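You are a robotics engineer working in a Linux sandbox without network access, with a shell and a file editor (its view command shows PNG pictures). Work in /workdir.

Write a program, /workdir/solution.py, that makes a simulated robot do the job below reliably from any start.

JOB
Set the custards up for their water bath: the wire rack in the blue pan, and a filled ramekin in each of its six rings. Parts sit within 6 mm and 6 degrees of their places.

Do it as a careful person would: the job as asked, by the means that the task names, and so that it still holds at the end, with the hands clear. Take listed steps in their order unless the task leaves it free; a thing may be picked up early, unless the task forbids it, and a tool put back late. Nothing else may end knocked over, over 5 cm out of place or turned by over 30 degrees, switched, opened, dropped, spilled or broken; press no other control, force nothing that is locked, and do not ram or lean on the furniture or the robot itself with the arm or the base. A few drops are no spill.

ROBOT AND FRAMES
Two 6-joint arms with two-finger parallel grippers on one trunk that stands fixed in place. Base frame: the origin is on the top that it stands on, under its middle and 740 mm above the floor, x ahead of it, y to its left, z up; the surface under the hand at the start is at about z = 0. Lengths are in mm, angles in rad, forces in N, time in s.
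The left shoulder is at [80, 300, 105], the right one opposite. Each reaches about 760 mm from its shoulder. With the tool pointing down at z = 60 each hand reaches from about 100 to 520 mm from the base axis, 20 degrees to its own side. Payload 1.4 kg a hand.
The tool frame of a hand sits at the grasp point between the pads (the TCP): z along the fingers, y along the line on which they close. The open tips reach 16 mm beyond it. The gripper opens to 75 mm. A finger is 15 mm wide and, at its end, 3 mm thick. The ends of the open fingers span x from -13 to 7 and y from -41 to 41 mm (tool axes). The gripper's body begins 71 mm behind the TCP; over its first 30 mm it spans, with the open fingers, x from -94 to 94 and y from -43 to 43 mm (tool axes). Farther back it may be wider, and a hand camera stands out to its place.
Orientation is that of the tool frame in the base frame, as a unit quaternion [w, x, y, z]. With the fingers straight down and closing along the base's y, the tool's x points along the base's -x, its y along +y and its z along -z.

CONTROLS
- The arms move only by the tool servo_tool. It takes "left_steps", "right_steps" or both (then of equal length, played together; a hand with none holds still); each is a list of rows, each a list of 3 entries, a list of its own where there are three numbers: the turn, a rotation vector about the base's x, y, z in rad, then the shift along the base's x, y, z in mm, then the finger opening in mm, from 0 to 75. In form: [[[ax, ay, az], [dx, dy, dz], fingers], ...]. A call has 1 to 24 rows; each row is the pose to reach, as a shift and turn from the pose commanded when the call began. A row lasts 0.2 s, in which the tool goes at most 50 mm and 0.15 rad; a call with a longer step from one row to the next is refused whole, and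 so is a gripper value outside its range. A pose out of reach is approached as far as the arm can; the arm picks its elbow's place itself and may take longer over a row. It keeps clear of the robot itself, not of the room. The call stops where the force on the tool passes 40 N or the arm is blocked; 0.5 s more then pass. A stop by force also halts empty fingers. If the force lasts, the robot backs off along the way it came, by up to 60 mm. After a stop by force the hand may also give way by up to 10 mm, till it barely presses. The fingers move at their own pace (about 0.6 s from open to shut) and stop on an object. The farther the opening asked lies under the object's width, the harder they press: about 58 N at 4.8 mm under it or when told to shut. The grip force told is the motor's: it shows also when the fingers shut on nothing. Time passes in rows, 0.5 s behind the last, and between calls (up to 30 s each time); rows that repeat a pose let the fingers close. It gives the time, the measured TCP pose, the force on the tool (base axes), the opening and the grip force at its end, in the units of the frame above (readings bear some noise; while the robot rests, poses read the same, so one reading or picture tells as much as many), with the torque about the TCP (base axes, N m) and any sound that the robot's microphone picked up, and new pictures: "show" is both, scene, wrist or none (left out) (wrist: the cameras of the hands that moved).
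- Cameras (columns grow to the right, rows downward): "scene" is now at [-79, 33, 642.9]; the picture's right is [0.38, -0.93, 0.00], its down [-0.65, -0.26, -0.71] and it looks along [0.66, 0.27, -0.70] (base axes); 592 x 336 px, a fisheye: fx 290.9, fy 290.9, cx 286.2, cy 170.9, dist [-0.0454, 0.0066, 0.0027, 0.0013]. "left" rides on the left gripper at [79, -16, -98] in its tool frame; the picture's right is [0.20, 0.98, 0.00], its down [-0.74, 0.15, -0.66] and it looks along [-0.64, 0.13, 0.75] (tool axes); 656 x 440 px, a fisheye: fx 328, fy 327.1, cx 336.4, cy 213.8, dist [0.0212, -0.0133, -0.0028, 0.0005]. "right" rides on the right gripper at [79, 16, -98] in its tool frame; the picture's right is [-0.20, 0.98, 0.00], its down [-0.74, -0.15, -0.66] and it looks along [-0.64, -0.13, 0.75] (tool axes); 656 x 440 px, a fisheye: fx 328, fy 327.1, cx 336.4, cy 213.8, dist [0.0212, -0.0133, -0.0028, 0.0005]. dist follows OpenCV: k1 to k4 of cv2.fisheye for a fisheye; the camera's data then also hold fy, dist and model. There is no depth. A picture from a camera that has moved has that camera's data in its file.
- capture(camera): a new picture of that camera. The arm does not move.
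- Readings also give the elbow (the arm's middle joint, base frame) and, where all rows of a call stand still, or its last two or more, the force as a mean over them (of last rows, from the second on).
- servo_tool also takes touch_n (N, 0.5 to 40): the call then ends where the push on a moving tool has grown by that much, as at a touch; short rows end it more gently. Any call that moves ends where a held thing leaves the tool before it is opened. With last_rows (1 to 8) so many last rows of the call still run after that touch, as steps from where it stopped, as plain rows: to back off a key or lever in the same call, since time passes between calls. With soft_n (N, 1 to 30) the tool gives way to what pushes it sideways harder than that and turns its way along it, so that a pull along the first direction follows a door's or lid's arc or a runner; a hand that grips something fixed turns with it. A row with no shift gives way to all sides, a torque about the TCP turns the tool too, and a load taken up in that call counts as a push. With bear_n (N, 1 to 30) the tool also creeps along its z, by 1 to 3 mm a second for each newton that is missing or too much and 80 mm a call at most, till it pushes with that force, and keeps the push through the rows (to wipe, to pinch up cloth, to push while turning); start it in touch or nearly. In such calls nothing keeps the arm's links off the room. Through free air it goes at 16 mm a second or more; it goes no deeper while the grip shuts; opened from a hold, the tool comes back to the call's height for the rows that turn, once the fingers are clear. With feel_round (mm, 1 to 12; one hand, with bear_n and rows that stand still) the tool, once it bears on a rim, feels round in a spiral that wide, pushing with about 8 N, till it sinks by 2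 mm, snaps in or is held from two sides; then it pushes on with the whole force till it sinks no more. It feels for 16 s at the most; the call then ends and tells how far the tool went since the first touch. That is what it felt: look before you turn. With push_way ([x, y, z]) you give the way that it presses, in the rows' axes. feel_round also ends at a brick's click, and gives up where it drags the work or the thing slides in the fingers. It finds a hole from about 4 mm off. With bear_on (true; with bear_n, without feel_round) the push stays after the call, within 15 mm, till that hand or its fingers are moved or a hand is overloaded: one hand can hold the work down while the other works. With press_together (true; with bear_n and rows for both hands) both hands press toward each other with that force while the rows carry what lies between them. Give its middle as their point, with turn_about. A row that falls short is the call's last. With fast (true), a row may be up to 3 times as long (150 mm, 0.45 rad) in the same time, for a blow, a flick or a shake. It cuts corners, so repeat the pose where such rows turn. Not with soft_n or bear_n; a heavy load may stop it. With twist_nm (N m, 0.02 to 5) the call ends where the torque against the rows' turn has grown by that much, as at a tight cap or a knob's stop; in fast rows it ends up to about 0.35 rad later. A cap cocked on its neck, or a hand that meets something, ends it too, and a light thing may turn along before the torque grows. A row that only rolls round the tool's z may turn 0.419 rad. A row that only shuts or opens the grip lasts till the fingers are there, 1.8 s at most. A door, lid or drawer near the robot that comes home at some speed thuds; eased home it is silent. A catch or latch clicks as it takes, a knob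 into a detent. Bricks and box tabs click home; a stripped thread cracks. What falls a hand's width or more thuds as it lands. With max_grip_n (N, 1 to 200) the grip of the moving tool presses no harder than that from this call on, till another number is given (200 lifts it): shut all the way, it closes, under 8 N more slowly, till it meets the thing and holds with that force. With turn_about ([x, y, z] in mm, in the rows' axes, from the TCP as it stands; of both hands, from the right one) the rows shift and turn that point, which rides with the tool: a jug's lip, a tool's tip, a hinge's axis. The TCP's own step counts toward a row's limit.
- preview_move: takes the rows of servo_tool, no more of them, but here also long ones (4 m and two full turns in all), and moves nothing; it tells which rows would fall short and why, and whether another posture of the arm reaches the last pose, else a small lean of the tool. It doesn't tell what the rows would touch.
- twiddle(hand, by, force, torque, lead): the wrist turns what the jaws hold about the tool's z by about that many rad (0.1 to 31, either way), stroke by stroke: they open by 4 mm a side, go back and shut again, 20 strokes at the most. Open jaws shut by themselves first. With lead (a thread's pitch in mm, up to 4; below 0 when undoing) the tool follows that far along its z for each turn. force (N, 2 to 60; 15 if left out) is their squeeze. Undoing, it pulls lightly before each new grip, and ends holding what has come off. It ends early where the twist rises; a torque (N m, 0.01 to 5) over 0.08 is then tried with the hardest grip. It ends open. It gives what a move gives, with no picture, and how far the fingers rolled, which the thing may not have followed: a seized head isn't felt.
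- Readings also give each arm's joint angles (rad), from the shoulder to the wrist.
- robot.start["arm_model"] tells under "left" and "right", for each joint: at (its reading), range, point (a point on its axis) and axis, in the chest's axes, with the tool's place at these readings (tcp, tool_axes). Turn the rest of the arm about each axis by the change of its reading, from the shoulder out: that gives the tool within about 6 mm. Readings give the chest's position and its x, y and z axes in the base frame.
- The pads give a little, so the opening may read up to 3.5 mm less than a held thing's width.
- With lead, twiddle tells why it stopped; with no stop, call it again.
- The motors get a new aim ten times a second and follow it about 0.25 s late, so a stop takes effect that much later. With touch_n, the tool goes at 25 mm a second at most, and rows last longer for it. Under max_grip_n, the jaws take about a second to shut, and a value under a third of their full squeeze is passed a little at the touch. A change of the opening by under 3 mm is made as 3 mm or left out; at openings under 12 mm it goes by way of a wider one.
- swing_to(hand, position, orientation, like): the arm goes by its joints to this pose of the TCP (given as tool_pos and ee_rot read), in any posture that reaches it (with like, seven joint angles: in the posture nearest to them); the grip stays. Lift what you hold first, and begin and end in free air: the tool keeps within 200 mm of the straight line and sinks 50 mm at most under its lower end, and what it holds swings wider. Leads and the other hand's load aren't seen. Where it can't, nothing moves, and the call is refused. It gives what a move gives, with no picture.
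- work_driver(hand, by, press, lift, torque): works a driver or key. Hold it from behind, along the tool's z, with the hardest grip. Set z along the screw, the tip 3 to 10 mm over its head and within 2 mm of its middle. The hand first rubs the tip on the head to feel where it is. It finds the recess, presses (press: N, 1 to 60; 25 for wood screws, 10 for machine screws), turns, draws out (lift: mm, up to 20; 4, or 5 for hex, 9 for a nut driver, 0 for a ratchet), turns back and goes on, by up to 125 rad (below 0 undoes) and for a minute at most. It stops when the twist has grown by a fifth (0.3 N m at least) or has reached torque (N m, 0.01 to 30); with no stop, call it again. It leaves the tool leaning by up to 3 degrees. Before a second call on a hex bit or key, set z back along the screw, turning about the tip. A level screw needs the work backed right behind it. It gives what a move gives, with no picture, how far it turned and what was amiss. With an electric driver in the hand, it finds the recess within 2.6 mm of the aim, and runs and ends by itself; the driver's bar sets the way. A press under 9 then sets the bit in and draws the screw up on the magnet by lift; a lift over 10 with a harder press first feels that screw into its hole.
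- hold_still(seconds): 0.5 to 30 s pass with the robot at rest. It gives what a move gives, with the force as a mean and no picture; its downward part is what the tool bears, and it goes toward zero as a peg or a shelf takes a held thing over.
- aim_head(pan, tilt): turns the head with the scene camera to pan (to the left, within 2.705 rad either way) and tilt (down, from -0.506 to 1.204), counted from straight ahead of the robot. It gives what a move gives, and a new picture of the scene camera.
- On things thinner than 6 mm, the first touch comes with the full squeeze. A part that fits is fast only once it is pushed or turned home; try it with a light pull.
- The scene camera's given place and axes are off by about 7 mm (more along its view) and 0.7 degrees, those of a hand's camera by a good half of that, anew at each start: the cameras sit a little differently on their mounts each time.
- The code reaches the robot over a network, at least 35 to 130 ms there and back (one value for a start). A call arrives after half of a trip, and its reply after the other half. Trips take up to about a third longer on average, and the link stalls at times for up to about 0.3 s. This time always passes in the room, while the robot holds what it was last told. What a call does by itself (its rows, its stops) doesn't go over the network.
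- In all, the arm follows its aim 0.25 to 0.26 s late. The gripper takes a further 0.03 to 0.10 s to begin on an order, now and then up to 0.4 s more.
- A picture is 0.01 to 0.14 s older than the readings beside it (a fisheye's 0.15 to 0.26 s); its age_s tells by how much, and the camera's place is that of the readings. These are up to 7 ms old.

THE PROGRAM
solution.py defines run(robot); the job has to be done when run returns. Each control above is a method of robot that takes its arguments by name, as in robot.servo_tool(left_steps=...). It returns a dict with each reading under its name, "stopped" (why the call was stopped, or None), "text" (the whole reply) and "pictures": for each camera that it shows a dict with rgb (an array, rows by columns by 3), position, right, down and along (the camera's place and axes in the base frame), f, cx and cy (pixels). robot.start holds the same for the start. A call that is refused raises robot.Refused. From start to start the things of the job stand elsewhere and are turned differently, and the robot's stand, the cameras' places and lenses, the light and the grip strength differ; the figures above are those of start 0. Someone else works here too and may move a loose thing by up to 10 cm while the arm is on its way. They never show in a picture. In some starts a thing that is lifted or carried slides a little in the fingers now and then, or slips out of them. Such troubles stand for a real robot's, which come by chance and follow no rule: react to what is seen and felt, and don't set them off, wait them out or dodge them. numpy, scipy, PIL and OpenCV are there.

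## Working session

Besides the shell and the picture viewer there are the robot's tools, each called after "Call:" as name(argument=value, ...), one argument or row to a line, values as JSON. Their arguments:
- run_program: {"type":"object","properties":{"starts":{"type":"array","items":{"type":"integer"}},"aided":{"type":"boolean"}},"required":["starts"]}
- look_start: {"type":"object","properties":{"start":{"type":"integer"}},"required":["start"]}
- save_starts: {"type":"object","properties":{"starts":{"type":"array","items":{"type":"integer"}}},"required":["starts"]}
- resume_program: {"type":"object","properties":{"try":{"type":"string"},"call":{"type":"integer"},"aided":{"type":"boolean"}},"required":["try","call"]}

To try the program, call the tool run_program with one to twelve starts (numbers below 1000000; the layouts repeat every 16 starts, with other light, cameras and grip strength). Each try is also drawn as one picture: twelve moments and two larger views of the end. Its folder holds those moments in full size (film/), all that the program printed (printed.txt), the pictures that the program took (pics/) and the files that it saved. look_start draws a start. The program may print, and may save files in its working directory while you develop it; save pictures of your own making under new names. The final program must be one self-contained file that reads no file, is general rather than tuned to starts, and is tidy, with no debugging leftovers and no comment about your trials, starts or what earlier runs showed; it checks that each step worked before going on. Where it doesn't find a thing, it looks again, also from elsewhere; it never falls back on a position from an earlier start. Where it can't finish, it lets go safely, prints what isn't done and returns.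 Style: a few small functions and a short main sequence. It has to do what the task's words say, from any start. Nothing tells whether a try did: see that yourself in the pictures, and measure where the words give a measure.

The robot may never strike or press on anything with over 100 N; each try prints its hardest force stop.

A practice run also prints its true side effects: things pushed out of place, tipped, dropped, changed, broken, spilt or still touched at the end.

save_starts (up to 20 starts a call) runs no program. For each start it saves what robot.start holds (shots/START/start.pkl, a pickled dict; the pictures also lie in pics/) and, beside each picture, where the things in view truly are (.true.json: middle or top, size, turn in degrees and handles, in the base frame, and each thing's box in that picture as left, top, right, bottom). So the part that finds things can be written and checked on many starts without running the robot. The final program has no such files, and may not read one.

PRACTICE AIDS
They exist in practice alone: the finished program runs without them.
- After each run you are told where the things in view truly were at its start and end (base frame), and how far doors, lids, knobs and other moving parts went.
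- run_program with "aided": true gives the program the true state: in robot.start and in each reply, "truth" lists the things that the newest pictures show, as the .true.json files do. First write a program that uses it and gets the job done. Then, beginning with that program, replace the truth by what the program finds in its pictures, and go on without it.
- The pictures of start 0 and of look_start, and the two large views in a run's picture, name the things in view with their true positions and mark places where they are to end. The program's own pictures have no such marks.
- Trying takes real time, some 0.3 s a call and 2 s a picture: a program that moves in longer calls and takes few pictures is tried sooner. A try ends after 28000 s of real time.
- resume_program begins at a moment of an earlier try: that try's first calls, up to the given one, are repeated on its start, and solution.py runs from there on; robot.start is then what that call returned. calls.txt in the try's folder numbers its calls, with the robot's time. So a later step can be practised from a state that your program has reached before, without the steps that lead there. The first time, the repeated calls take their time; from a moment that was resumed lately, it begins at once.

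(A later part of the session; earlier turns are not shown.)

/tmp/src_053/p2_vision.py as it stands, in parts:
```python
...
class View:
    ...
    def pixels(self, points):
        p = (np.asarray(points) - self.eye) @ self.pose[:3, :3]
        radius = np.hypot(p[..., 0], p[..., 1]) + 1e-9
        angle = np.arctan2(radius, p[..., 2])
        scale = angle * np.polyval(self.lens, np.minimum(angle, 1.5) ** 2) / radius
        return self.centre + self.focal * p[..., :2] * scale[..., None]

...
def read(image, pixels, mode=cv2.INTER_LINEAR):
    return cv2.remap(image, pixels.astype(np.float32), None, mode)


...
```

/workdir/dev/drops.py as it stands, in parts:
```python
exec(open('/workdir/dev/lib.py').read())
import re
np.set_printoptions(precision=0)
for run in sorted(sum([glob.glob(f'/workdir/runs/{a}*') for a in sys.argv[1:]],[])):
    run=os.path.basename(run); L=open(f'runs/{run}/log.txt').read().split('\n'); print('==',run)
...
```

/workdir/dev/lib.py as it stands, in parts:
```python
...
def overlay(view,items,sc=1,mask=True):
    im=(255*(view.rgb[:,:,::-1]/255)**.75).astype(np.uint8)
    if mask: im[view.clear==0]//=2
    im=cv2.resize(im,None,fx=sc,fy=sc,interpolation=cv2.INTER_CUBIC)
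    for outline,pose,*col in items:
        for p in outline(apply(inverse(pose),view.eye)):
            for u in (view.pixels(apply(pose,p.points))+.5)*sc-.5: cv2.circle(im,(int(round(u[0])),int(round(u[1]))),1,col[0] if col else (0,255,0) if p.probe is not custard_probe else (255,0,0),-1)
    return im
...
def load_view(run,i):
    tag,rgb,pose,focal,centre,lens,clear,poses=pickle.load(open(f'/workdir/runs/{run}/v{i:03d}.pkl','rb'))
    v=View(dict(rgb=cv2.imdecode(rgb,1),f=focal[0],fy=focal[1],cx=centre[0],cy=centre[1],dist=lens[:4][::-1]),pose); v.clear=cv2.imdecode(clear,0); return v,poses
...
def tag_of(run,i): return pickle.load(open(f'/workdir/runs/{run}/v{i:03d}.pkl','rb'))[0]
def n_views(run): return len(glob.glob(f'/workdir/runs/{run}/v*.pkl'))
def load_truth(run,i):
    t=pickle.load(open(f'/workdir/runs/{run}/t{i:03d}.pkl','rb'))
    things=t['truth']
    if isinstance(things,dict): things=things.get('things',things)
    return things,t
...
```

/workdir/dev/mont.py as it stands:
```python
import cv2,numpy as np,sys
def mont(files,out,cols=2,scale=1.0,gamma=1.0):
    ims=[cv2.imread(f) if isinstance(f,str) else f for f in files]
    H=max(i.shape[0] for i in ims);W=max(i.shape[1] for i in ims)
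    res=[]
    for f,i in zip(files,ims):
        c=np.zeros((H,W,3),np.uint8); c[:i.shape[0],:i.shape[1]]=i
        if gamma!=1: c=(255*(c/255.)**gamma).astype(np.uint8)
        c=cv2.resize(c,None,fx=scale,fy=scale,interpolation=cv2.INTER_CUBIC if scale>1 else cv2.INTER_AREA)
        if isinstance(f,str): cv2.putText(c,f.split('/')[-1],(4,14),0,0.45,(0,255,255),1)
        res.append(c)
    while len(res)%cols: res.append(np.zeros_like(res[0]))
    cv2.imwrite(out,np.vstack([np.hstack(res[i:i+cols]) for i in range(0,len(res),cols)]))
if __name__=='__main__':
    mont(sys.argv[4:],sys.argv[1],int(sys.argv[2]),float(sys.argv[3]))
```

Call:
run_program(
  starts=[132,133,134,135,136,137,138,139,140,141,142,143],
  aided=true,
)

```text
start 132: the program ran to its end; ended at 1126 s after 722 calls; force stops 0; side effects: none; picture: runs/054_start132/film.png
truly, at the start (base frame, mm): enamel pan middle [389.0, 224.0, 25.0], turned -90.0 degrees; wire rack middle [344.0, 558.0, 47.0], turned 5.0 degrees; filled ramekin middle [181.0, -256.0, 24.0], turned 100.0 degrees; filled ramekin middle [385.0, -153.0, 34.0], turned -1.0 degrees; filled ramekin middle [539.0, -187.0, 30.0], turned 67.0 degrees; filled ramekin middle [126.0, 8.0, 24.0], turned 7.0 degrees; filled ramekin middle [337.0, -42.0, 34.0], turned 4.0 degrees; filled ramekin middle [494.0, -64.0, 34.0], turned 174.0 degrees; ramekin board middle [339.0, -102.0, 5.0], turned -88.0 degrees; bath leaflet middle [627.0, 212.0, 133.0], turned -91.0 degrees
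truly, at the end (base frame, mm): enamel pan middle [389.0, 224.0, 25.0], turned -90.0 degrees; wire rack middle [390.0, 224.0, 51.0], turned -90.0 degrees; filled ramekin middle [336.0, 332.0, 37.0], turned -100.0 degrees; filled ramekin middle [443.0, 114.0, 37.0], turned 32.0 degrees; filled ramekin middle [334.0, 116.0, 37.0], turned 169.0 degrees; filled ramekin middle [445.0, 332.0, 37.0], turned 163.0 degrees; filled ramekin middle [446.0, 225.0, 37.0], turned 49.0 degrees; filled ramekin middle [336.0, 224.0, 37.0], turned -74.0 degrees; ramekin board middle [339.0, -102.0, 5.0], turned -88.0 degrees
Setback: stopped in row 7 (left hand): the held thing left the tool; the commanded pose is now the measured one
Setback: stopped in row 6 (left hand): the held thing left the tool; the commanded pose is now the measured one
Setback: dropped on purpose
Setback: dropped on purpose
Setback: dropped on purpose
Setback: dropped on purpose
Setback: stopped in row 6 (right hand): the held thing left the tool; the commanded pose is now the measured one
The rack and all six ramekins are set.

start 133: the program ran to its end; ended at 1239 s after 752 calls; force stops 0; side effects: none; picture: runs/054_start133/film.png
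truly, at the start (base frame, mm): enamel pan middle [391.0, 242.0, 25.0], turned -89.0 degrees; wire rack middle [344.0, 550.0, 47.0], turned 1.0 degrees; filled ramekin middle [191.0, -228.0, 30.0], turned -33.0 degrees; filled ramekin middle [354.0, -242.0, 30.0], turned -84.0 degrees; filled ramekin middle [542.0, -225.0, 31.0], turned 31.0 degrees; filled ramekin middle [233.0, -8.0, 34.0], turned -95.0 degrees; filled ramekin middle [371.0, -46.0, 34.0], turned 0.0 degrees; filled ramekin middle [490.0, -50.0, 34.0], turned 23.0 degrees; ramekin board middle [369.0, -105.0, 5.0], turned -92.0 degrees; bath leaflet middle [628.0, 245.0, 133.0], turned -91.0 degrees
truly, at the end (base frame, mm): enamel pan middle [391.0, 242.0, 25.0], turned -89.0 degrees; wire rack middle [391.0, 241.0, 51.0], turned -89.0 degrees; filled ramekin middle [338.0, 240.0, 37.0], turned 23.0 degrees; filled ramekin middle [339.0, 132.0, 37.0], turned 4.0 degrees; filled ramekin middle [442.0, 352.0, 37.0], turned 161.0 degrees; filled ramekin middle [448.0, 242.0, 37.0], turned -48.0 degrees; filled ramekin middle [449.0, 135.0, 37.0], turned 66.0 degrees; filled ramekin middle [335.0, 348.0, 37.0], turned -123.0 degrees; ramekin board middle [369.0, -105.0, 5.0], turned -92.0 degrees
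Setback: dropped on purpose
Setback: dropped on purpose
Setback: a ramekin is not where it was seen
Setback: dropped on purpose
Setback: dropped on purpose
The rack and all six ramekins are set.

start 134: the program ran to its end; ended at 983 s after 654 calls; force stops 0; side effects: none; picture: runs/054_start134/film.png
truly, at the start (base frame, mm): enamel pan middle [391.0, 218.0, 25.0], turned -90.0 degrees; wire rack middle [346.0, 577.0, 47.0], turned -5.0 degrees; filled ramekin middle [249.0, -154.0, 34.0], turned -90.0 degrees; filled ramekin middle [368.0, -154.0, 34.0], turned -67.0 degrees; filled ramekin middle [496.0, -234.0, 29.0], turned 12.0 degrees; filled ramekin middle [173.0, 19.0, 29.0], turned -34.0 degrees; filled ramekin middle [368.0, -36.0, 34.0], turned 2.0 degrees; filled ramekin middle [487.0, -36.0, 34.0], turned 25.0 degrees; bath leaflet middle [623.0, 230.0, 133.0], turned -90.0 degrees; ramekin board middle [368.0, -95.0, 5.0], turned -90.0 degrees
truly, at the end (base frame, mm): enamel pan middle [391.0, 218.0, 25.0], turned -90.0 degrees; wire rack middle [390.0, 217.0, 51.0], turned -90.0 degrees; filled ramekin middle [445.0, 109.0, 37.0], turned 65.0 degrees; filled ramekin middle [336.0, 217.0, 37.0], turned 19.0 degrees; filled ramekin middle [337.0, 108.0, 37.0], turned 118.0 degrees; filled ramekin middle [443.0, 325.0, 37.0], turned 104.0 degrees; filled ramekin middle [443.0, 218.0, 37.0], turned 79.0 degrees; filled ramekin middle [335.0, 325.0, 37.0], turned -141.0 degrees; ramekin board middle [368.0, -95.0, 5.0], turned -90.0 degrees
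Setback: stopped in row 5 (left hand): the held thing left the tool; the commanded pose is now the measured one
The rack and all six ramekins are set.

start 135: the program crashed; ended at 1943 s after 1001 calls; force stops 0; side effects: none; picture: runs/054_start135/film.png
truly, at the start (base frame, mm): enamel pan middle [329.0, 200.0, 25.0], turned -87.0 degrees; wire rack middle [328.0, 522.0, 47.0], turned 3.0 degrees; filled ramekin middle [210.0, -229.0, 34.0], turned 158.0 degrees; filled ramekin middle [343.0, -223.0, 34.0], turned 165.0 degrees; filled ramekin middle [465.0, -261.0, 34.0], turned -111.0 degrees; filled ramekin middle [227.0, -79.0, 34.0], turned -28.0 degrees; filled ramekin middle [345.0, -93.0, 34.0], turned -5.0 degrees; filled ramekin middle [463.0, -107.0, 34.0], turned 18.0 degrees; ramekin board middle [338.0, -152.0, 5.0], turned -97.0 degrees; bath leaflet middle [573.0, 180.0, 133.0], turned -90.0 degrees
truly, at the end (base frame, mm): enamel pan middle [329.0, 200.0, 25.0], turned -87.0 degrees; wire rack middle [334.0, 208.0, 51.0], turned -87.0 degrees; filled ramekin middle [395.0, 103.0, 37.0], turned -178.0 degrees; filled ramekin middle [178.0, 8.0, 40.0], turned 73.0 degrees; filled ramekin middle [100.0, 105.0, 24.0], turned -124.0 degrees; filled ramekin middle [276.0, 313.0, 37.0], turned -12.0 degrees; ramekin board middle [338.0, -152.0, 5.0], turned -97.0 degrees; bath leaflet middle [573.0, 180.0, 133.0], turned -90.0 degrees
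Setback: dropped on purpose
Setback: dropped on purpose
Setback: dropped on purpose
Setback: the hand cannot get at the ramekin
Setback: stopped in row 5 (right hand): the held thing left the tool; the commanded pose is now the measured one
Setback: a ramekin is not where it was seen
Setback: stopped in row 3 (right hand): the held thing left the tool; the commanded pose is now the measured one
Setback: a ramekin is not where it was seen
Setback: cannot see the ramekin
Setback: a ramekin is not where it was seen
Setback: a ramekin had tipped over and was stood up
Setback: a ramekin had tipped over and was stood up
Setback: a ramekin is not where it was seen
Setback: stopped in row 6 (left hand): the held thing left the tool; the commanded pose is now the measured one
too many setbacks

start 136: the program ran to its end; ended at 1372 s after 813 calls; force stops 0; side effects: none; picture: runs/054_start136/film.png
truly, at the start (base frame, mm): enamel pan middle [372.0, 227.0, 25.0], turned -89.0 degrees; wire rack middle [383.0, 575.0, 47.0], turned -1.0 degrees; filled ramekin middle [155.0, -192.0, 31.0], turned -168.0 degrees; filled ramekin middle [408.0, -235.0, 31.0], turned 175.0 degrees; filled ramekin middle [534.0, -227.0, 29.0], turned -128.0 degrees; filled ramekin middle [219.0, -52.0, 34.0], turned -21.0 degrees; filled ramekin middle [338.0, -52.0, 34.0], turned 2.0 degrees; filled ramekin middle [544.0, -68.0, 24.0], turned -13.0 degrees; bath leaflet middle [609.0, 232.0, 133.0], turned -88.0 degrees; ramekin board middle [338.0, -111.0, 5.0], turned -90.0 degrees
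truly, at the end (base frame, mm): enamel pan middle [372.0, 227.0, 25.0], turned -89.0 degrees; wire rack middle [370.0, 227.0, 51.0], turned -89.0 degrees; filled ramekin middle [426.0, 120.0, 37.0], turned -24.0 degrees; filled ramekin middle [316.0, 227.0, 37.0], turned -97.0 degrees; filled ramekin middle [318.0, 120.0, 37.0], turned -11.0 degrees; filled ramekin middle [423.0, 338.0, 37.0], turned 52.0 degrees; filled ramekin middle [426.0, 230.0, 37.0], turned 112.0 degrees; filled ramekin middle [315.0, 336.0, 37.0], turned 163.0 degrees; ramekin board middle [338.0, -111.0, 5.0], turned -90.0 degrees; bath leaflet middle [609.0, 232.0, 133.0], turned -88.0 degrees
Setback: stopped in row 5 (left hand): the held thing left the tool; the commanded pose is now the measured one
Setback: a ramekin is not where it was seen
Setback: a ramekin is not where it was seen
Setback: dropped on purpose
Setback: dropped on purpose
Setback: dropped on purpose
Setback: dropped on purpose
The rack and all six ramekins are set.

start 137: the program ran to its end; ended at 1002 s after 629 calls; force stops 0; side effects: none; picture: runs/054_start137/film.png
truly, at the start (base frame, mm): enamel pan middle [386.0, 235.0, 25.0], turned -86.0 degrees; wire rack middle [414.0, 566.0, 47.0], turned 0.0 degrees; filled ramekin middle [154.0, -203.0, 31.0], turned -103.0 degrees; filled ramekin middle [292.0, -192.0, 34.0], turned -127.0 degrees; filled ramekin middle [480.0, -151.0, 34.0], turned -6.0 degrees; filled ramekin middle [129.0, 4.0, 29.0], turned -28.0 degrees; filled ramekin middle [329.0, -27.0, 34.0], turned 4.0 degrees; filled ramekin middle [447.0, -22.0, 34.0], turned 27.0 degrees; bath leaflet middle [623.0, 230.0, 133.0], turned -90.0 degrees; ramekin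 board middle [331.0, -86.0, 5.0], turned -88.0 degrees
truly, at the end (base frame, mm): enamel pan middle [386.0, 235.0, 25.0], turned -86.0 degrees; wire rack middle [387.0, 236.0, 51.0], turned -86.0 degrees; filled ramekin middle [326.0, 339.0, 37.0], turned -46.0 degrees; filled ramekin middle [336.0, 233.0, 37.0], turned 3.0 degrees; filled ramekin middle [342.0, 123.0, 37.0], turned 91.0 degrees; filled ramekin middle [433.0, 349.0, 37.0], turned 146.0 degrees; filled ramekin middle [443.0, 239.0, 37.0], turned 47.0 degrees; filled ramekin middle [449.0, 135.0, 37.0], turned 132.0 degrees; ramekin board middle [331.0, -86.0, 5.0], turned -88.0 degrees
Setback: the hand cannot get at the rack
Setback: dropped on purpose
Setback: dropped on purpose
Setback: dropped on purpose
The rack and all six ramekins are set.

start 138: the program ran to its end; ended at 1016 s after 622 calls; force stops 0; side effects: none; picture: runs/054_start138/film.png
truly, at the start (base frame, mm): enamel pan middle [373.0, 244.0, 25.0], turned -95.0 degrees; wire rack middle [340.0, 570.0, 47.0], turned -8.0 degrees; filled ramekin middle [163.0, -135.0, 32.0], turned 86.0 degrees; filled ramekin middle [340.0, -150.0, 34.0], turned -64.0 degrees; filled ramekin middle [499.0, -212.0, 30.0], turned 144.0 degrees; filled ramekin middle [140.0, 11.0, 30.0], turned 41.0 degrees; filled ramekin middle [335.0, -31.0, 34.0], turned 5.0 degrees; filled ramekin middle [524.0, -53.0, 30.0], turned 150.0 degrees; bath leaflet middle [623.0, 230.0, 133.0], turned -90.0 degrees; ramekin board middle [338.0, -90.0, 5.0], turned -87.0 degrees
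truly, at the end (base frame, mm): enamel pan middle [373.0, 244.0, 25.0], turned -95.0 degrees; wire rack middle [373.0, 243.0, 51.0], turned -95.0 degrees; filled ramekin middle [417.0, 131.0, 37.0], turned -157.0 degrees; filled ramekin middle [328.0, 358.0, 37.0], turned 112.0 degrees; filled ramekin middle [308.0, 141.0, 37.0], turned -126.0 degrees; filled ramekin middle [436.0, 348.0, 37.0], turned -154.0 degrees; filled ramekin middle [427.0, 240.0, 37.0], turned 76.0 degrees; filled ramekin middle [319.0, 249.0, 37.0], turned -46.0 degrees; ramekin board middle [338.0, -90.0, 5.0], turned -87.0 degrees
Setback: dropped on purpose
Setback: dropped on purpose
Setback: stopped in row 7 (left hand): the held thing left the tool; the commanded pose is now the measured one
Setback: dropped on purpose
Setback: dropped on purpose
The rack and all six ramekins are set.

start 139: the program ran to its end; ended at 945 s after 616 calls; force stops 0; side effects: none; picture: runs/054_start139/film.png
truly, at the start (base frame, mm): enamel pan middle [338.0, 166.0, 25.0], turned -88.0 degrees; wire rack middle [299.0, 530.0, 47.0], turned -5.0 degrees; filled ramekin middle [163.0, -94.0, 34.0], turned -92.0 degrees; filled ramekin middle [318.0, -204.0, 34.0], turned -67.0 degrees; filled ramekin middle [490.0, -236.0, 33.0], turned 177.0 degrees; filled ramekin middle [133.0, 44.0, 24.0], turned 116.0 degrees; filled ramekin middle [318.0, -86.0, 34.0], turned 2.0 degrees; filled ramekin middle [453.0, -113.0, 34.0], turned -163.0 degrees; ramekin board middle [318.0, -145.0, 5.0], turned -90.0 degrees; bath leaflet middle [573.0, 180.0, 133.0], turned -90.0 degrees
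truly, at the end (base frame, mm): enamel pan middle [338.0, 166.0, 25.0], turned -88.0 degrees; wire rack middle [337.0, 165.0, 51.0], turned -88.0 degrees; filled ramekin middle [390.0, 166.0, 37.0], turned -57.0 degrees; filled ramekin middle [279.0, 270.0, 37.0], turned 108.0 degrees; filled ramekin middle [287.0, 55.0, 37.0], turned -79.0 degrees; filled ramekin middle [387.0, 273.0, 37.0], turned -115.0 degrees; filled ramekin middle [394.0, 58.0, 37.0], turned 54.0 degrees; filled ramekin middle [283.0, 164.0, 37.0], turned -54.0 degrees; ramekin board middle [318.0, -145.0, 5.0], turned -90.0 degrees; bath leaflet middle [573.0, 180.0, 133.0], turned -90.0 degrees
Setback: dropped on purpose
Setback: dropped on purpose
Setback: dropped on purpose
Setback: dropped on purpose
The rack and all six ramekins are set.

start 140: the program ran to its end; ended at 1210 s after 759 calls; force stops 0; side effects: none; picture: runs/054_start140/film.png
truly, at the start (base frame, mm): enamel pan middle [374.0, 209.0, 25.0], turned -90.0 degrees; wire rack middle [362.0, 578.0, 47.0], turned -1.0 degrees; filled ramekin middle [192.0, -230.0, 30.0], turned -34.0 degrees; filled ramekin middle [364.0, -245.0, 24.0], turned -92.0 degrees; filled ramekin middle [474.0, -187.0, 34.0], turned -178.0 degrees; filled ramekin middle [232.0, -34.0, 34.0], turned -21.0 degrees; filled ramekin middle [351.0, -34.0, 34.0], turned 2.0 degrees; filled ramekin middle [469.0, -33.0, 34.0], turned 25.0 degrees; bath leaflet middle [623.0, 230.0, 133.0], turned -90.0 degrees; ramekin board middle [351.0, -93.0, 5.0], turned -90.0 degrees
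truly, at the end (base frame, mm): enamel pan middle [374.0, 209.0, 25.0], turned -90.0 degrees; wire rack middle [375.0, 210.0, 51.0], turned -91.0 degrees; filled ramekin middle [429.0, 102.0, 37.0], turned 140.0 degrees; filled ramekin middle [322.0, 211.0, 37.0], turned 62.0 degrees; filled ramekin middle [321.0, 102.0, 37.0], turned -69.0 degrees; filled ramekin middle [431.0, 319.0, 37.0], turned 40.0 degrees; filled ramekin middle [429.0, 210.0, 37.0], turned 66.0 degrees; filled ramekin middle [323.0, 318.0, 37.0], turned -117.0 degrees; ramekin board middle [352.0, -94.0, 5.0], turned -90.0 degrees
Setback: dropped on purpose
Setback: dropped on purpose
Setback: dropped on purpose
Setback: cannot see the ramekin
Setback: stopped in row 4 (right hand): the held thing left the tool; the commanded pose is now the measured one
Setback: dropped on purpose
Setback: a ramekin had tipped over and was stood up
Setback: stopped in row 6 (right hand): the held thing left the tool; the commanded pose is now the measured one
The rack and all six ramekins are set.

start 141: the program crashed; ended at 1460 s after 728 calls; force stops 0; side effects: none; picture: runs/054_start141/film.png
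truly, at the start (base frame, mm): enamel pan middle [368.0, 230.0, 25.0], turned -90.0 degrees; wire rack middle [371.0, 572.0, 47.0], turned -2.0 degrees; filled ramekin middle [155.0, -164.0, 24.0], turned 94.0 degrees; filled ramekin middle [388.0, -151.0, 34.0], turned -70.0 degrees; filled ramekin middle [519.0, -218.0, 32.0], turned -81.0 degrees; filled ramekin middle [259.0, -16.0, 34.0], turned 34.0 degrees; filled ramekin middle [394.0, -32.0, 34.0], turned -1.0 degrees; filled ramekin middle [513.0, -38.0, 34.0], turned 22.0 degrees; bath leaflet middle [599.0, 234.0, 133.0], turned -91.0 degrees; ramekin board middle [391.0, -92.0, 5.0], turned -93.0 degrees
truly, at the end (base frame, mm): enamel pan middle [368.0, 230.0, 25.0], turned -90.0 degrees; wire rack middle [374.0, 231.0, 51.0], turned -90.0 degrees; filled ramekin middle [428.0, 337.0, 37.0], turned 17.0 degrees; filled ramekin middle [428.0, 232.0, 37.0], turned 122.0 degrees; filled ramekin middle [519.0, -218.0, 32.0], turned -81.0 degrees; filled ramekin middle [315.0, 230.0, 53.0], turned 105.0 degrees; filled ramekin middle [427.0, 123.0, 37.0], turned 175.0 degrees; filled ramekin middle [513.0, -38.0, 34.0], turned 22.0 degrees; bath leaflet middle [599.0, 234.0, 133.0], turned -91.0 degrees; ramekin board middle [391.0, -92.0, 5.0], turned -93.0 degrees
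Setback: dropped on purpose
Setback: a ramekin is not where it was seen
Setback: a ramekin is not where it was seen
Setback: a ramekin is not where it was seen
Setback: a ramekin is not where it was seen
Setback: a ramekin is not where it was seen
Setback: dropped on purpose
Setback: dropped on purpose
Setback: cannot see the rack
Setback: dropped on purpose
Setback: a ramekin is not where it was seen
Setback: a ramekin is not where it was seen
Setback: a ramekin is not where it was seen
Setback: a ramekin is not where it was seen
too many setbacks

start 142: the program ran to its end; ended at 1237 s after 777 calls; force stops 0; side effects: none; picture: runs/054_start142/film.png
truly, at the start (base frame, mm): enamel pan middle [376.0, 243.0, 25.0], turned -89.0 degrees; wire rack middle [346.0, 551.0, 47.0], turned 5.0 degrees; filled ramekin middle [302.0, -207.0, 34.0], turned 145.0 degrees; filled ramekin middle [433.0, -197.0, 34.0], turned 9.0 degrees; filled ramekin middle [589.0, -175.0, 30.0], turned -179.0 degrees; filled ramekin middle [206.0, -15.0, 30.0], turned 62.0 degrees; filled ramekin middle [397.0, -46.0, 34.0], turned 4.0 degrees; filled ramekin middle [599.0, -66.0, 24.0], turned -10.0 degrees; ramekin board middle [398.0, -105.0, 5.0], turned -88.0 degrees; bath leaflet middle [631.0, 242.0, 133.0], turned -91.0 degrees
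truly, at the end (base frame, mm): enamel pan middle [376.0, 243.0, 25.0], turned -89.0 degrees; wire rack middle [377.0, 241.0, 51.0], turned -89.0 degrees; filled ramekin middle [322.0, 348.0, 37.0], turned -60.0 degrees; filled ramekin middle [326.0, 132.0, 37.0], turned 101.0 degrees; filled ramekin middle [434.0, 242.0, 37.0], turned -27.0 degrees; filled ramekin middle [434.0, 135.0, 37.0], turned 93.0 degrees; filled ramekin middle [324.0, 240.0, 37.0], turned 150.0 degrees; filled ramekin middle [429.0, 350.0, 37.0], turned -161.0 degrees; ramekin board middle [398.0, -105.0, 5.0], turned -88.0 degrees
Setback: stopped in row 5 (left hand): the held thing left the tool; the commanded pose is now the measured one
Setback: dropped on purpose
Setback: dropped on purpose
Setback: dropped on purpose
Setback: stopped in row 7 (left hand): the held thing left the tool; the commanded pose is now the measured one
Setback: dropped on purpose
The rack and all six ramekins are set.

start 143: the program crashed; ended at 2121 s after 911 calls; force stops 0; side effects: none; picture: runs/054_start143/film.png
truly, at the start (base frame, mm): enamel pan middle [377.0, 248.0, 25.0], turned -92.0 degrees; wire rack middle [370.0, 565.0, 47.0], turned 2.0 degrees; filled ramekin middle [228.0, -181.0, 34.0], turned -84.0 degrees; filled ramekin middle [383.0, -180.0, 34.0], turned -66.0 degrees; filled ramekin middle [530.0, -181.0, 31.0], turned -84.0 degrees; filled ramekin middle [123.0, -24.0, 24.0], turned 88.0 degrees; filled ramekin middle [333.0, -49.0, 34.0], turned 8.0 degrees; filled ramekin middle [451.0, -36.0, 34.0], turned 31.0 degrees; ramekin board middle [340.0, -108.0, 5.0], turned -84.0 degrees; bath leaflet middle [627.0, 219.0, 133.0], turned -89.0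 degrees
truly, at the end (base frame, mm): enamel pan middle [377.0, 248.0, 25.0], turned -92.0 degrees; wire rack middle [376.0, 246.0, 51.0], turned -92.0 degrees; filled ramekin middle [427.0, 137.0, 37.0], turned 62.0 degrees; filled ramekin middle [322.0, 248.0, 37.0], turned 18.0 degrees; filled ramekin middle [328.0, 355.0, 37.0], turned 50.0 degrees; filled ramekin middle [433.0, 352.0, 37.0], turned -95.0 degrees; filled ramekin middle [430.0, 244.0, 37.0], turned 73.0 degrees; filled ramekin middle [106.0, 151.0, 24.0], turned -3.0 degrees; ramekin board middle [340.0, -108.0, 5.0], turned -84.0 degrees
Setback: dropped on purpose
Setback: dropped on purpose
Setback: dropped on purpose
Setback: dropped on purpose
Setback: cannot find another ramekin
Setback: a ramekin is not where it was seen
Setback: a ramekin is not where it was seen
Setback: a ramekin is not where it was seen
Setback: a ramekin is not where it was seen
Setback: a ramekin is not where it was seen
Setback: a ramekin is not where it was seen
Setback: a ramekin is not where it was seen
Setback: a ramekin is not where it was seen
Setback: a ramekin is not where it was seen
too many setbacks
```

```bash
cd /workdir; python3 dev/drops.py 054 | cut -c1-200; cat > dev/rackmoves.py <<'E'
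exec(open('/workdir/dev/lib.py').read())
for run in sorted(sum([glob.glob(f'/workdir/runs/{a}*') for a in sys.argv[1:]],[])):
    run=os.path.basename(run); last=None; out=[]
    for i in range(n_views(run)):
        th,t=load_truth(run,i)
        r=[x for x in th or [] if x['name']=='wire rack']; p=[x for x in th or [] if x['name']=='enamel pan']
        if r and p and r[0]['centre'][2]<53:
            d=np.subtract(r[0]['centre'],p[0]['centre'])[:2]
            if np.linalg.norm(d)<40 and (last is None or np.linalg.norm(d-last)>1.5): out.append((i,tag_of(run,i),d.tolist())); last=d
    print(run,out)
E
python3 dev/rackmoves.py 054 043 035
```

```text
== 054_start132
   NAT  [344. 556.  66.] rel pan [-45. 332.] -> [] 
   NAT  [337. -44. 137.] rel pan [ -52. -268.] -> [([285.0, -48.0, 34.0], 0)] 
   drop [333. 203. 134.] rel pan [-56. -21.] -> [([337.0, 224.0, 37.0], 0)] 
   drop [229.  92. 159.] rel pan [-160. -132.] -> [([226.0, 97.0, 24.0], 0)] 
   drop [443. 114. 106.] rel pan [  54. -110.] -> [([443.0, 114.0, 37.0], 0)] 
   drop [ 288. -218.  155.] rel pan [-101. -442.] -> [([289.0, -233.0, 30.0], 10)] 
   NAT  [491. -71. 102.] rel pan [ 102. -295.] -> [([480.0, -98.0, 34.0], 0)] 
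== 054_start133
   drop [315. 276. 158.] rel pan [-76.  34.] -> [([338.0, 237.0, 37.0], 0)] 
   drop [315. 271. 160.] rel pan [-76.  29.] -> [([333.0, 347.0, 49.0], 22)] 
   drop [ 231. -217.  161.] rel pan [-160. -459.] -> [([230.0, -230.0, 30.0], 10)] 
   drop [156.  38.  82.] rel pan [-236. -204.] -> [([152.0, 38.0, 24.0], 0)] 
== 054_start134
   NAT  [170.  24. 102.] rel pan [-220. -194.] -> [([144.0, 47.0, 24.0], 0)] 
== 054_start135
   drop [218. -72. 132.] rel pan [-111. -272.] -> [([220.0, -74.0, 34.0], 0)] 
   drop [ 273. -145.  135.] rel pan [ -56. -345.] -> [([272.0, -145.0, 34.0], 0)] 
   drop [212. 101. 153.] rel pan [-117.  -99.] -> [([108.0, 82.0, 24.0], 180)]   <<<<<<<<
   NAT  [ 413. -129.  142.] rel pan [  84. -329.] -> [([465.0, -265.0, 35.0], 7), ([447.0, -183.0, 34.0], 0)] 
   NAT  [ 318. -228.  141.] rel pan [ -11. -428.] -> [([347.0, -297.0, 24.0], 0)] 
   NAT  [169.  65. 164.] rel pan [-160. -135.] -> [] 
== 054_start136
   NAT  [342. -54. 127.] rel pan [ -30. -281.] -> [([317.0, -44.0, 34.0], 0)] 
   drop [161.  35. 130.] rel pan [-211. -192.] -> [([150.0, 42.0, 24.0], 0)] 
   drop [332. 223. 160.] rel pan [-40.  -4.] -> [([316.0, 227.0, 37.0], 0)] 
   drop [408. 232. 155.] rel pan [36.  5.] -> [([426.0, 230.0, 37.0], 0)] 
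   drop [395. 137. 158.] rel pan [ 23. -90.] -> [([426.0, 120.0, 37.0], 0)] 
== 054_start137
   drop [454. 132. 142.] rel pan [  68. -103.] -> [([449.0, 135.0, 37.0], 0)] 
   drop [217. -55. 136.] rel pan [-169. -290.] -> [([214.0, -52.0, 34.0], 0)] 
   drop [315. 233. 133.] rel pan [-71.  -2.] -> [([336.0, 233.0, 37.0], 0)] 
== 054_start138
   drop [162.  45. 162.] rel pan [-211. -199.] -> [([158.0, 44.0, 24.0], 0)] 
   drop [324. 149. 159.] rel pan [-49. -95.] -> [([314.0, 141.0, 47.0], 42)] 
   NAT  [299. 137.  89.] rel pan [ -74. -107.] -> [([314.0, 146.0, 51.0], 36)] 
   drop [418. 130.  67.] rel pan [  45. -114.] -> [([417.0, 131.0, 37.0], 0)] 
   drop [150.  70.  93.] rel pan [-223. -174.] -> [([147.0, 69.0, 24.0], 0)] 
== 054_start139
   drop [302. 196. 158.] rel pan [-36.  30.] -> [([303.0, 197.0, 58.0], 0)] 
   drop [209. -77. 131.] rel pan [-129. -243.] -> [([206.0, -77.0, 34.0], 0)] 
   drop [290. 272. 160.] rel pan [-48. 106.] -> [([279.0, 270.0, 37.0], 0)] 
   drop [ 439. -246.   97.] rel pan [ 101. -412.] -> [([438.0, -246.0, 34.0], 0)] 
== 054_start140
   drop [386. -91. 135.] rel pan [  12. -300.] -> [([387.0, -89.0, 34.0], 0)] 
   drop [182. -12.  95.] rel pan [-192. -221.] -> [([171.0, -9.0, 31.0], 12)] 
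   drop [140. 115.  68.] rel pan [-234.  -94.] -> [([142.0, 111.0, 24.0], 0)] 
   NAT  [ 331. -252.  104.] rel pan [ -43. -460.] -> [([357.0, -322.0, 24.0], 0)] 
   drop [299. 211. 131.] rel pan [-75.   2.] -> [([158.0, 33.0, 24.0], 0)] 
   NAT  [ 354. -322.   64.] rel pan [ -20. -531.] -> [([350.0, -320.0, 24.0], 0)] 
== 054_start141
   drop [284. 227. 160.] rel pan [-84.  -3.] -> [([316.0, 231.0, 50.0], 62)]   <<<<<<<<
   drop [361. -48. 132.] rel pan [  -7. -278.] -> [([362.0, -54.0, 34.0], 0)] 
   drop [226. 113. 136.] rel pan [-142. -117.] -> [([218.0, 108.0, 44.0], 49)]   <<<<<<<<
   drop [ 256. -136.   96.] rel pan [-112. -366.] -> [([257.0, -141.0, 34.0], 0)] 
== 054_start142
   NAT  [205. -12. 115.] rel pan [-171. -255.] -> [([195.0, -11.0, 24.0], 0)] 
   drop [185.  79. 132.] rel pan [-191. -164.] -> [([183.0, 77.0, 24.0], 0)] 
   drop [363. 164. 158.] rel pan [-13. -79.] -> [([434.0, 135.0, 37.0], 0)] 
   drop [238. -83. 136.] rel pan [-138. -326.] -> [([237.0, -85.0, 34.0], 0)] 
   NAT  [228.   7. 137.] rel pan [-148. -236.] -> [([157.0, -86.0, 24.0], 0)] 
   drop [169.  23.  94.] rel pan [-207. -220.] -> [([172.0, 45.0, 24.0], 0)] 
== 054_start143
   drop [339. 255. 130.] rel pan [-38.   7.] -> [([326.0, 248.0, 47.0], 43)] 
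   drop [226. 147. 162.] rel pan [-151. -101.] -> [([106.0, 151.0, 24.0], 180)]   <<<<<<<<
   drop [ 238. -129.  134.] rel pan [-139. -377.] -> [([236.0, -128.0, 34.0], 0)] 
   drop [155.  25.  66.] rel pan [-222. -223.] -> [([154.0, 28.0, 24.0], 0)] 
035_start112 [(22, 'rack', [0.0, 1.0])]
035_start113 [(16, 'rack', [0.0, -1.0])]
035_start114 [(16, 'rack', [0.0, 1.0])]
035_start115 [(16, 'rack', [4.0, -2.0]), (28, 'rack', [1.0, 3.0]), (73, 'rack', [3.0, 3.0]), (89, 'rack', [6.0, 7.0])]
035_start116 [(16, 'rack', [1.0, -2.0])]
035_start117 [(16, 'rack', [0.0, 0.0]), (37, 'rack', [4.0, 0.0])]
035_start118 [(16, 'rack', [-2.0, -1.0])]
035_start119 [(16, 'rack', [1.0, 0.0])]
043_start120 [(16, 'rack', [-1.0, 0.0])]
043_start121 [(16, 'rack', [0.0, 0.0])]
043_start122 [(16, 'rack', [0.0, -2.0]), (29, 'rack', [3.0, -1.0])]
043_start123 [(16, 'rack', [0.0, -1.0])]
043_start124 [(22, 'rack', [0.0, 1.0])]
043_start125 [(16, 'rack', [-2.0, -2.0])]
043_start126 [(23, 'rack', [1.0, -1.0])]
043_start127 [(16, 'rack', [0.0, -1.0])]
043_start128 [(16, 'rack', [1.0, 1.0])]
043_start129 [(16, 'rack', [-1.0, -1.0]), (111, 'ramekin', [1.0, 2.0])]
043_start130 [(16, 'rack', [0.0, 1.0]), (66, 'ramekin', [-2.0, 2.0]), (76, 'rack', [0.0, 2.0])]
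043_start131 [(16, 'rack', [2.0, 0.0])]
054_start132 [(23, 'rack', [1.0, 0.0])]
054_start133 [(16, 'rack', [1.0, -1.0])]
054_start134 [(16, 'rack', [-1.0, -1.0])]
054_start135 [(16, 'rack', [2.0, 0.0]), (288, 'rack', [5.0, 8.0])]
054_start136 [(16, 'rack', [0.0, 0.0]), (153, 'ramekin', [-2.0, 0.0])]
054_start137 [(23, 'rack', [1.0, 1.0])]
054_start138 [(16, 'rack', [0.0, -1.0])]
054_start139 [(16, 'rack', [-1.0, -1.0])]
054_start140 [(16, 'rack', [1.0, 1.0])]
054_start141 [(16, 'rack', [-1.0, -1.0]), (29, 'rack', [5.0, 1.0])]
054_start142 [(16, 'rack', [1.0, -2.0])]
054_start143 [(16, 'rack', [-1.0, -3.0])]
```

```bash
cd /workdir; grep "SETBACK\|TIPPED\|snap.*tipped\|FILL\|RELAY\|STAND\|BARE" runs/054_start141/log.txt | cut -c1-130 | head -70; echo; grep "SETBACK\|TIPPED\|snap.*tipped\|FILL\|RELAY\|STAND" runs/054_start135/log.txt | cut -c1-130 | tail -75
```

```text
BARE 0 0.8 39
FILL 0 [271.8 -28.   51.    1.4  -0.   -0. ]
SETBACK 176.6 dropped on purpose
BARE 0 0.95 41
  snap 33 tipped
TIPPED 0.9 84 [514.   57.1  55.9  -3.7  57.1   3.7] 87.09
RELAY left [514.   57.1  55.9  -3.7  57.1   3.7] [155.  40.  49.   0.   0.   0.]
  snap 35 tipped
TIPPED 0.63 76 [512.7  33.   63.9 -39.3 -27.   -0.1] 56.39
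  snap 36 tipped
TIPPED 0.67 59 [524.3  35.9  69.9  20.6 -38.3  10.4] 49.36
  snap 37 tipped
TIPPED 0.73 55 [511.1  73.   56.8   6.6  56.8  -9. ] 94.17
SETBACK 231.9 a ramekin is not where it was seen
BARE 0 0.91 43
  snap 42 tipped
TIPPED 0.92 86 [523.2 169.1  59.1  21.3  35.7  -8.4] 46.55
RELAY left [523.2 169.1  59.1  21.3  35.7  -8.4] [155.  40.  49.   0.   0.   0.]
  snap 44 tipped
TIPPED 0.59 85 [507.3 125.   29.1 -54.7  10.1  -6.3] 76.0
  snap 45 tipped
TIPPED 0.68 62 [499.6 169.7  74.9  50.2   1.3 -41.1] 61.19
  snap 46 tipped
TIPPED 0.7 64 [500.1 167.4  74.7  50.1   1.6 -40.3] 61.02
SETBACK 295.2 a ramekin is not where it was seen
BARE 0 0.92 44
  snap 51 tipped
TIPPED 0.92 86 [523.1 168.8  59.3  21.2  35.6  -8.4] 46.4
RELAY right [ 164.7 -174.7   50.2    2.    -1.2    0. ] [155.  40.  49.   0.   0.   0.]
FILL 0 [154.9  40.7  51.3  -0.3  -0.7 149.5]
BARE 1 0.91 43
BARE 1 0.93 42
BARE 2 0.85 40
BARE 3 0.84 36
BARE 4 0.14 6
FILL 1 [317.3 233.6  61.3   0.    0.3 -90.9]
SETBACK 495.3 a ramekin is not where it was seen
BARE 1 0.89 39
  snap 95 tipped
TIPPED 0.91 85 [514.   57.3  55.9  -3.9  57.1   3.8] 86.88
RELAY left [514.   57.3  55.9  -3.9  57.1   3.8] [155.  40.  49.   0.   0.   0.]
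  snap 97 tipped
TIPPED 0.78 69 [539.7   6.9  40.2 -33.5 -42.  -11.3] 69.63
  snap 98 tipped
TIPPED 0.76 65 [539.1   6.6  43.7 -32.8 -42.7 -10.6] 69.94
  snap 99 tipped
TIPPED 0.73 54 [522.1  25.6  54.2  -4.6 -57.   -4.6] 87.16
SETBACK 551.7 a ramekin is not where it was seen
BARE 1 0.91 43
  snap 104 tipped
TIPPED 0.9 84 [514.1  57.2  55.8  -3.7  57.1   3.7] 86.82
RELAY left [514.1  57.2  55.8  -3.7  57.1   3.7] [155.  40.  49.   0.   0.   0.]
  snap 106 tipped
TIPPED 0.73 56 [524.8  25.   54.2 -28.  -47.3 -21.4] 73.54
  snap 107 tipped
TIPPED 0.72 60 [509.6  72.5  59.9   4.4  57.1  -5.2] 91.55
  snap 108 tipped
TIPPED 0.7 46 [512.8  69.8  56.4  -0.7  56.9   0.7] 83.58
SETBACK 614.2 a ramekin is not where it was seen
BARE 1 0.91 42
  snap 113 tipped
TIPPED 0.91 85 [514.   57.3  55.9  -4.   57.1   3.9] 86.82
RELAY right [406.9 -45.1  51.5   0.8   0.3  -0. ] [155.  40.  49.   0.   0.   0.]
SETBACK 629.5 dropped on purpose
BARE 1 0.95 42
  snap 122 tipped
TIPPED 0.91 85 [514.   57.3  55.8  -3.9  57.1   3.8] 86.89
RELAY right [375.7 -66.4  51.6   1.5   0.    0. ] [155.  40.  49.   0.   0.   0.]
FILL 1 [153.9  40.2  50.2   0.2  -0.4  74.5]
SETBACK 793.9 dropped on purpose

RELAY right [ 334.7 -227.8   51.3    2.7   -1.7    0. ] [140.  40.  49.   0.   0.   0.]
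SETBACK 860.5 stopped in row 3 (right hand): the held thing left the tool; the commanded pose is now the measured one
  snap 179 tipped
TIPPED 0.87 81 [472.9 121.9  61.8  22.9  35.7 -10. ] 47.76
RELAY right [ 437.  -187.8   52.4    1.9   -3.9    0.2] [140.  40.  49.   0.   0.   0.]
FILL 2 [139.1  49.4  96.5   0.3  -2.8 167.1]
  snap 188 tipped
TIPPED 0.87 54 [124.9 -12.8  43.5 -28.  -49.7 153.2] 84.99
  snap 189 tipped
TIPPED 0.81 64 [125.1 -11.6  46.3 -23.8 -51.8 155.3] 83.79
  snap 190 tipped
TIPPED 0.59 46 [163.5  17.6  68.9  44.2  -3.4 165.3] 50.63
SETBACK 1007.6 a ramekin is not where it was seen
  snap 195 tipped
TIPPED 0.81 121 [ 84.1  71.8  43.8 -31.1 -18.   -6.4] 38.84
RELAY right [ 331.5 -295.1   51.9    3.6   -0.2    0. ] [ 245. -110.   49.    0.    0.    0.]
FILL 2 [ 245.2 -110.    56.1   -0.3   -0.1   45.5]
RELAY right [ 454.7 -264.2   52.1    3.4    3.5   -0.4] [140.  55.  49.   0.   0.   0.]
SETBACK 1224.0 cannot see the ramekin
  snap 254 tipped
TIPPED 0.92 86 [479.9 121.4  62.2  28.4  33.4 -14.4] 49.96
FILL 3 [479.9 121.4  62.2  28.4  33.4 -14.4]
  snap 265 tipped
TIPPED 0.7 57 [501.7  88.7  56.6  52.4  -1.8 -10.4] 66.15
  snap 266 tipped
TIPPED 0.61 52 [496.6  99.3  46.3  43.5  34.3 -42.8] 75.08
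  snap 267 tipped
TIPPED 0.73 57 [490.5 109.7  55.5  -2.1  57.2   1.5] 89.0
SETBACK 1367.6 a ramekin is not where it was seen
  snap 272 tipped
TIPPED 0.88 80 [125.8  28.1  43.5  27.4  50.3 -27.4] 87.94
FILL 3 [125.8  28.1  43.5  27.4  50.3 -27.4]
  snap 283 tipped
TIPPED 0.85 72 [110.9  -6.9  43.4 -24.2 -51.7 -27.9] 84.78
  snap 284 tipped
TIPPED 0.93 82 [103.5  -3.7  53.  -31.4 -45.  -27.4] 73.43
  snap 285 tipped
TIPPED 0.92 108 [105.5  -7.1  48.8 -28.4 -49.  -26. ] 81.33
STAND UP left [105.5  -7.1  48.8 -28.4 -49.   -0.2] [119.   24.5  75.6 -21.5  -8.4 147.7]
  snap 286 tipped ramekin
  snap 287 tipped ramekin
SETBACK 1494.2 a ramekin had tipped over and was stood up
  snap 292 tipped
TIPPED 0.84 78 [623.2  10.6  65.5  25.9  33.5 -12.2] 47.62
RELAY right [ 248.6 -124.6   50.2    2.7   -0.    -0. ] [140.  40.  49.   0.   0.   0.]
FILL 3 [141.5  46.1  93.   -0.5  -1.5 166.9]
  snap 301 tipped
TIPPED 0.7 65 [138.9  -3.1  38.8 -18.9 -52.6 160.2] 77.36
  snap 302 tipped
TIPPED 0.85 75 [139.6  -6.   41.3 -15.5 -55.  164.2] 85.96
  snap 303 tipped
TIPPED 0.89 72 [130.5  -3.5  53.4 -21.3 -50.5 158.1] 73.12
STAND UP left [130.5  -3.5  53.4 -21.3 -50.5  78.3] [130.2  28.7  58.1  -7.1 -25.1 158.1]
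  snap 304 tipped ramekin
  snap 305 tipped ramekin
SETBACK 1660.9 a ramekin had tipped over and was stood up
  snap 310 tipped
TIPPED 0.83 77 [623.7  10.8  65.5  26.3  33.4 -12.5] 47.93
FILL 3 [131.4  14.2  48.4   4.1   0.2   0. ]
RELAY right [ 421.  -287.6   51.1   -0.1  -12.9    1.2] [140.  55.  49.   0.   0.   0.]
FILL 4 [139.3  60.5  90.9  -0.1  -1.9  77.3]
SETBACK 1852.0 a ramekin is not where it was seen
  snap 348 tipped
TIPPED 1.0 94 [183.7  32.1  44.7  53.5 -16.2  -3.2] 77.48
FILL 4 [183.7  32.1  44.7  53.5 -16.2  -3.2]
  snap 356 tipped
TIPPED 0.67 86 [187.5  43.3  47.3  53.3 -17.9  -8.8] 79.1
  snap 357 tipped
TIPPED 0.88 79 [185.2  44.8  47.1  53.1 -21.1  60.9] 85.74
  snap 358 tipped
TIPPED 0.79 67 [185.8  43.6  46.3  54.3 -17.6  -8.5] 84.99
STAND UP left [185.2  44.8  47.1  53.1 -21.1 152.5] [165.9  65.4  59.2   3.8  -2.   68.3]
  snap 359 tipped ramekin
  snap 360 tipped ramekin
SETBACK 1942.8 stopped in row 6 (left hand): the held thing left the tool; the commanded pose is now the measured one
```

```bash
cd /workdir; cat > dev/t61.py <<'E'
exec(open('/workdir/dev/lib.py').read())
ims=[]
for run,i in [('054_start141',33),('054_start141',42),('054_start135',179),('054_start135',195),('054_start135',272),('054_start135',292),('054_start135',348),('049_start127',19)]:
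    v,ps=load_view(run,i); u=v.pixels(ps[0][:3,3]).astype(int)*4
    for items in ([],[(tipped_outline,ps[0])]):
        im=np.pad(overlay(v,items,4,False),((160,160),(160,160),(0,0))); ims.append(im[u[1]:u[1]+320,u[0]:u[0]+320])
mont(ims,'pics/a.png',4,1)
E
python3 dev/t61.py; grep "SETBACK\|TIPPED\|snap.*tipped\|FILL\|RELAY\|STAND\|BARE" runs/054_start141/log.txt | cut -c1-130 | tail -n +71 | head -70
```

```text
BARE 1 0.91 42
  snap 139 tipped
TIPPED 0.91 85 [513.8  57.3  56.3  -3.9  57.1   3.9] 86.75
FILL 1 [217.7  94.7  52.4  -7.2  -9.1  -1.3]
  snap 141 tipped
TIPPED 1.0 148 [197.4 114.7  61.4 -44.1   1.5  20.4] 50.31
  snap 142 tipped
TIPPED 0.97 138 [197.3 113.6  61.7 -43.7   0.9  -2.1] 49.64
  snap 143 tipped
TIPPED 1.0 131 [196.4 113.7  61.2 -44.5   2.1  20.7] 51.0
SETBACK 910.7 cannot see the rack
BARE 1 0.91 42
  snap 160 tipped
TIPPED 0.92 86 [523.5 168.9  59.4  21.6  35.8  -8.7] 46.81
RELAY right [ 401.7 -164.2   51.7    1.9   -0.3    0. ] [170. -35.  49.   0.   0.   0.]
SETBACK 955.9 dropped on purpose
BARE 1 0.84 37
  snap 170 tipped
TIPPED 0.91 85 [513.9  57.2  56.   -4.   57.1   3.9] 86.98
RELAY right [ 270.5 -154.3   51.2    1.2   -0.5    0. ] [170. -35.  49.   0.   0.   0.]
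FILL 1 [171.1 -35.1  49.6  -0.3  -0.5 112.3]
BARE 2 0.88 42
BARE 2 0.91 43
BARE 3 0.9 38
BARE 4 0.07 2
FILL 2 [317.1 234.1  61.4   0.3   0.3 -90.8]
SETBACK 1177.4 a ramekin is not where it was seen
BARE 2 0.8 35
  snap 211 tipped
TIPPED 0.9 85 [514.   57.3  55.9  -4.   57.1   4. ] 86.97
RELAY left [514.   57.3  55.9  -4.   57.1   4. ] [155.  -5.  49.   0.   0.   0.]
  snap 213 tipped
TIPPED 0.76 67 [539.    6.4  40.2 -33.7 -41.7 -11.5] 69.44
  snap 214 tipped
TIPPED 0.76 65 [538.8   7.6  43.2 -32.7 -42.8 -10.5] 70.03
  snap 215 tipped
TIPPED 0.7 58 [529.8  70.1  47.7   5.1  57.   -6.8] 92.97
SETBACK 1232.2 a ramekin is not where it was seen
BARE 2 0.91 41
  snap 220 tipped
TIPPED 0.78 121 [489.  144.4  51.1 -50.2 -23.6 -40.9] 75.69
FILL 2 [489.  144.4  51.1 -50.2 -23.6 -40.9]
  snap 222 tipped
TIPPED 0.59 80 [523.2 131.8  45.4  16.6  32.2 -35.1] 39.29
  snap 223 tipped
TIPPED 0.67 56 [529.3 182.3  55.1  23.8  32.3 -39. ] 44.45
  snap 224 tipped
TIPPED 0.66 56 [527.3 182.1  55.8  22.7  32.  -38.8] 43.23
SETBACK 1290.9 a ramekin is not where it was seen
BARE 2 0.87 41
  snap 229 tipped
TIPPED 0.81 126 [488.7 144.1  51.3 -50.3 -23.4 -40.7] 75.46
FILL 2 [219.   98.1  52.3  -7.6  -9.5  -1.4]
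  snap 231 tipped
TIPPED 1.0 145 [198.  119.4  62.1 -43.8   1.4   9.2] 49.93
  snap 232 tipped
TIPPED 0.99 149 [197.4 117.9  60.8 -44.2   1.   -7.1] 50.45
  snap 233 tipped
TIPPED 0.99 151 [196.5 116.8  61.2 -43.9   1.9  -4.8] 50.01
BARE 3 0.9 38
BARE 3 0.9 38
BARE 4 0.1 4
FILL 3 [317.3 233.5  61.6   0.2   0.3 -90.8]
SETBACK 1460.2 a ramekin is not where it was seen
```

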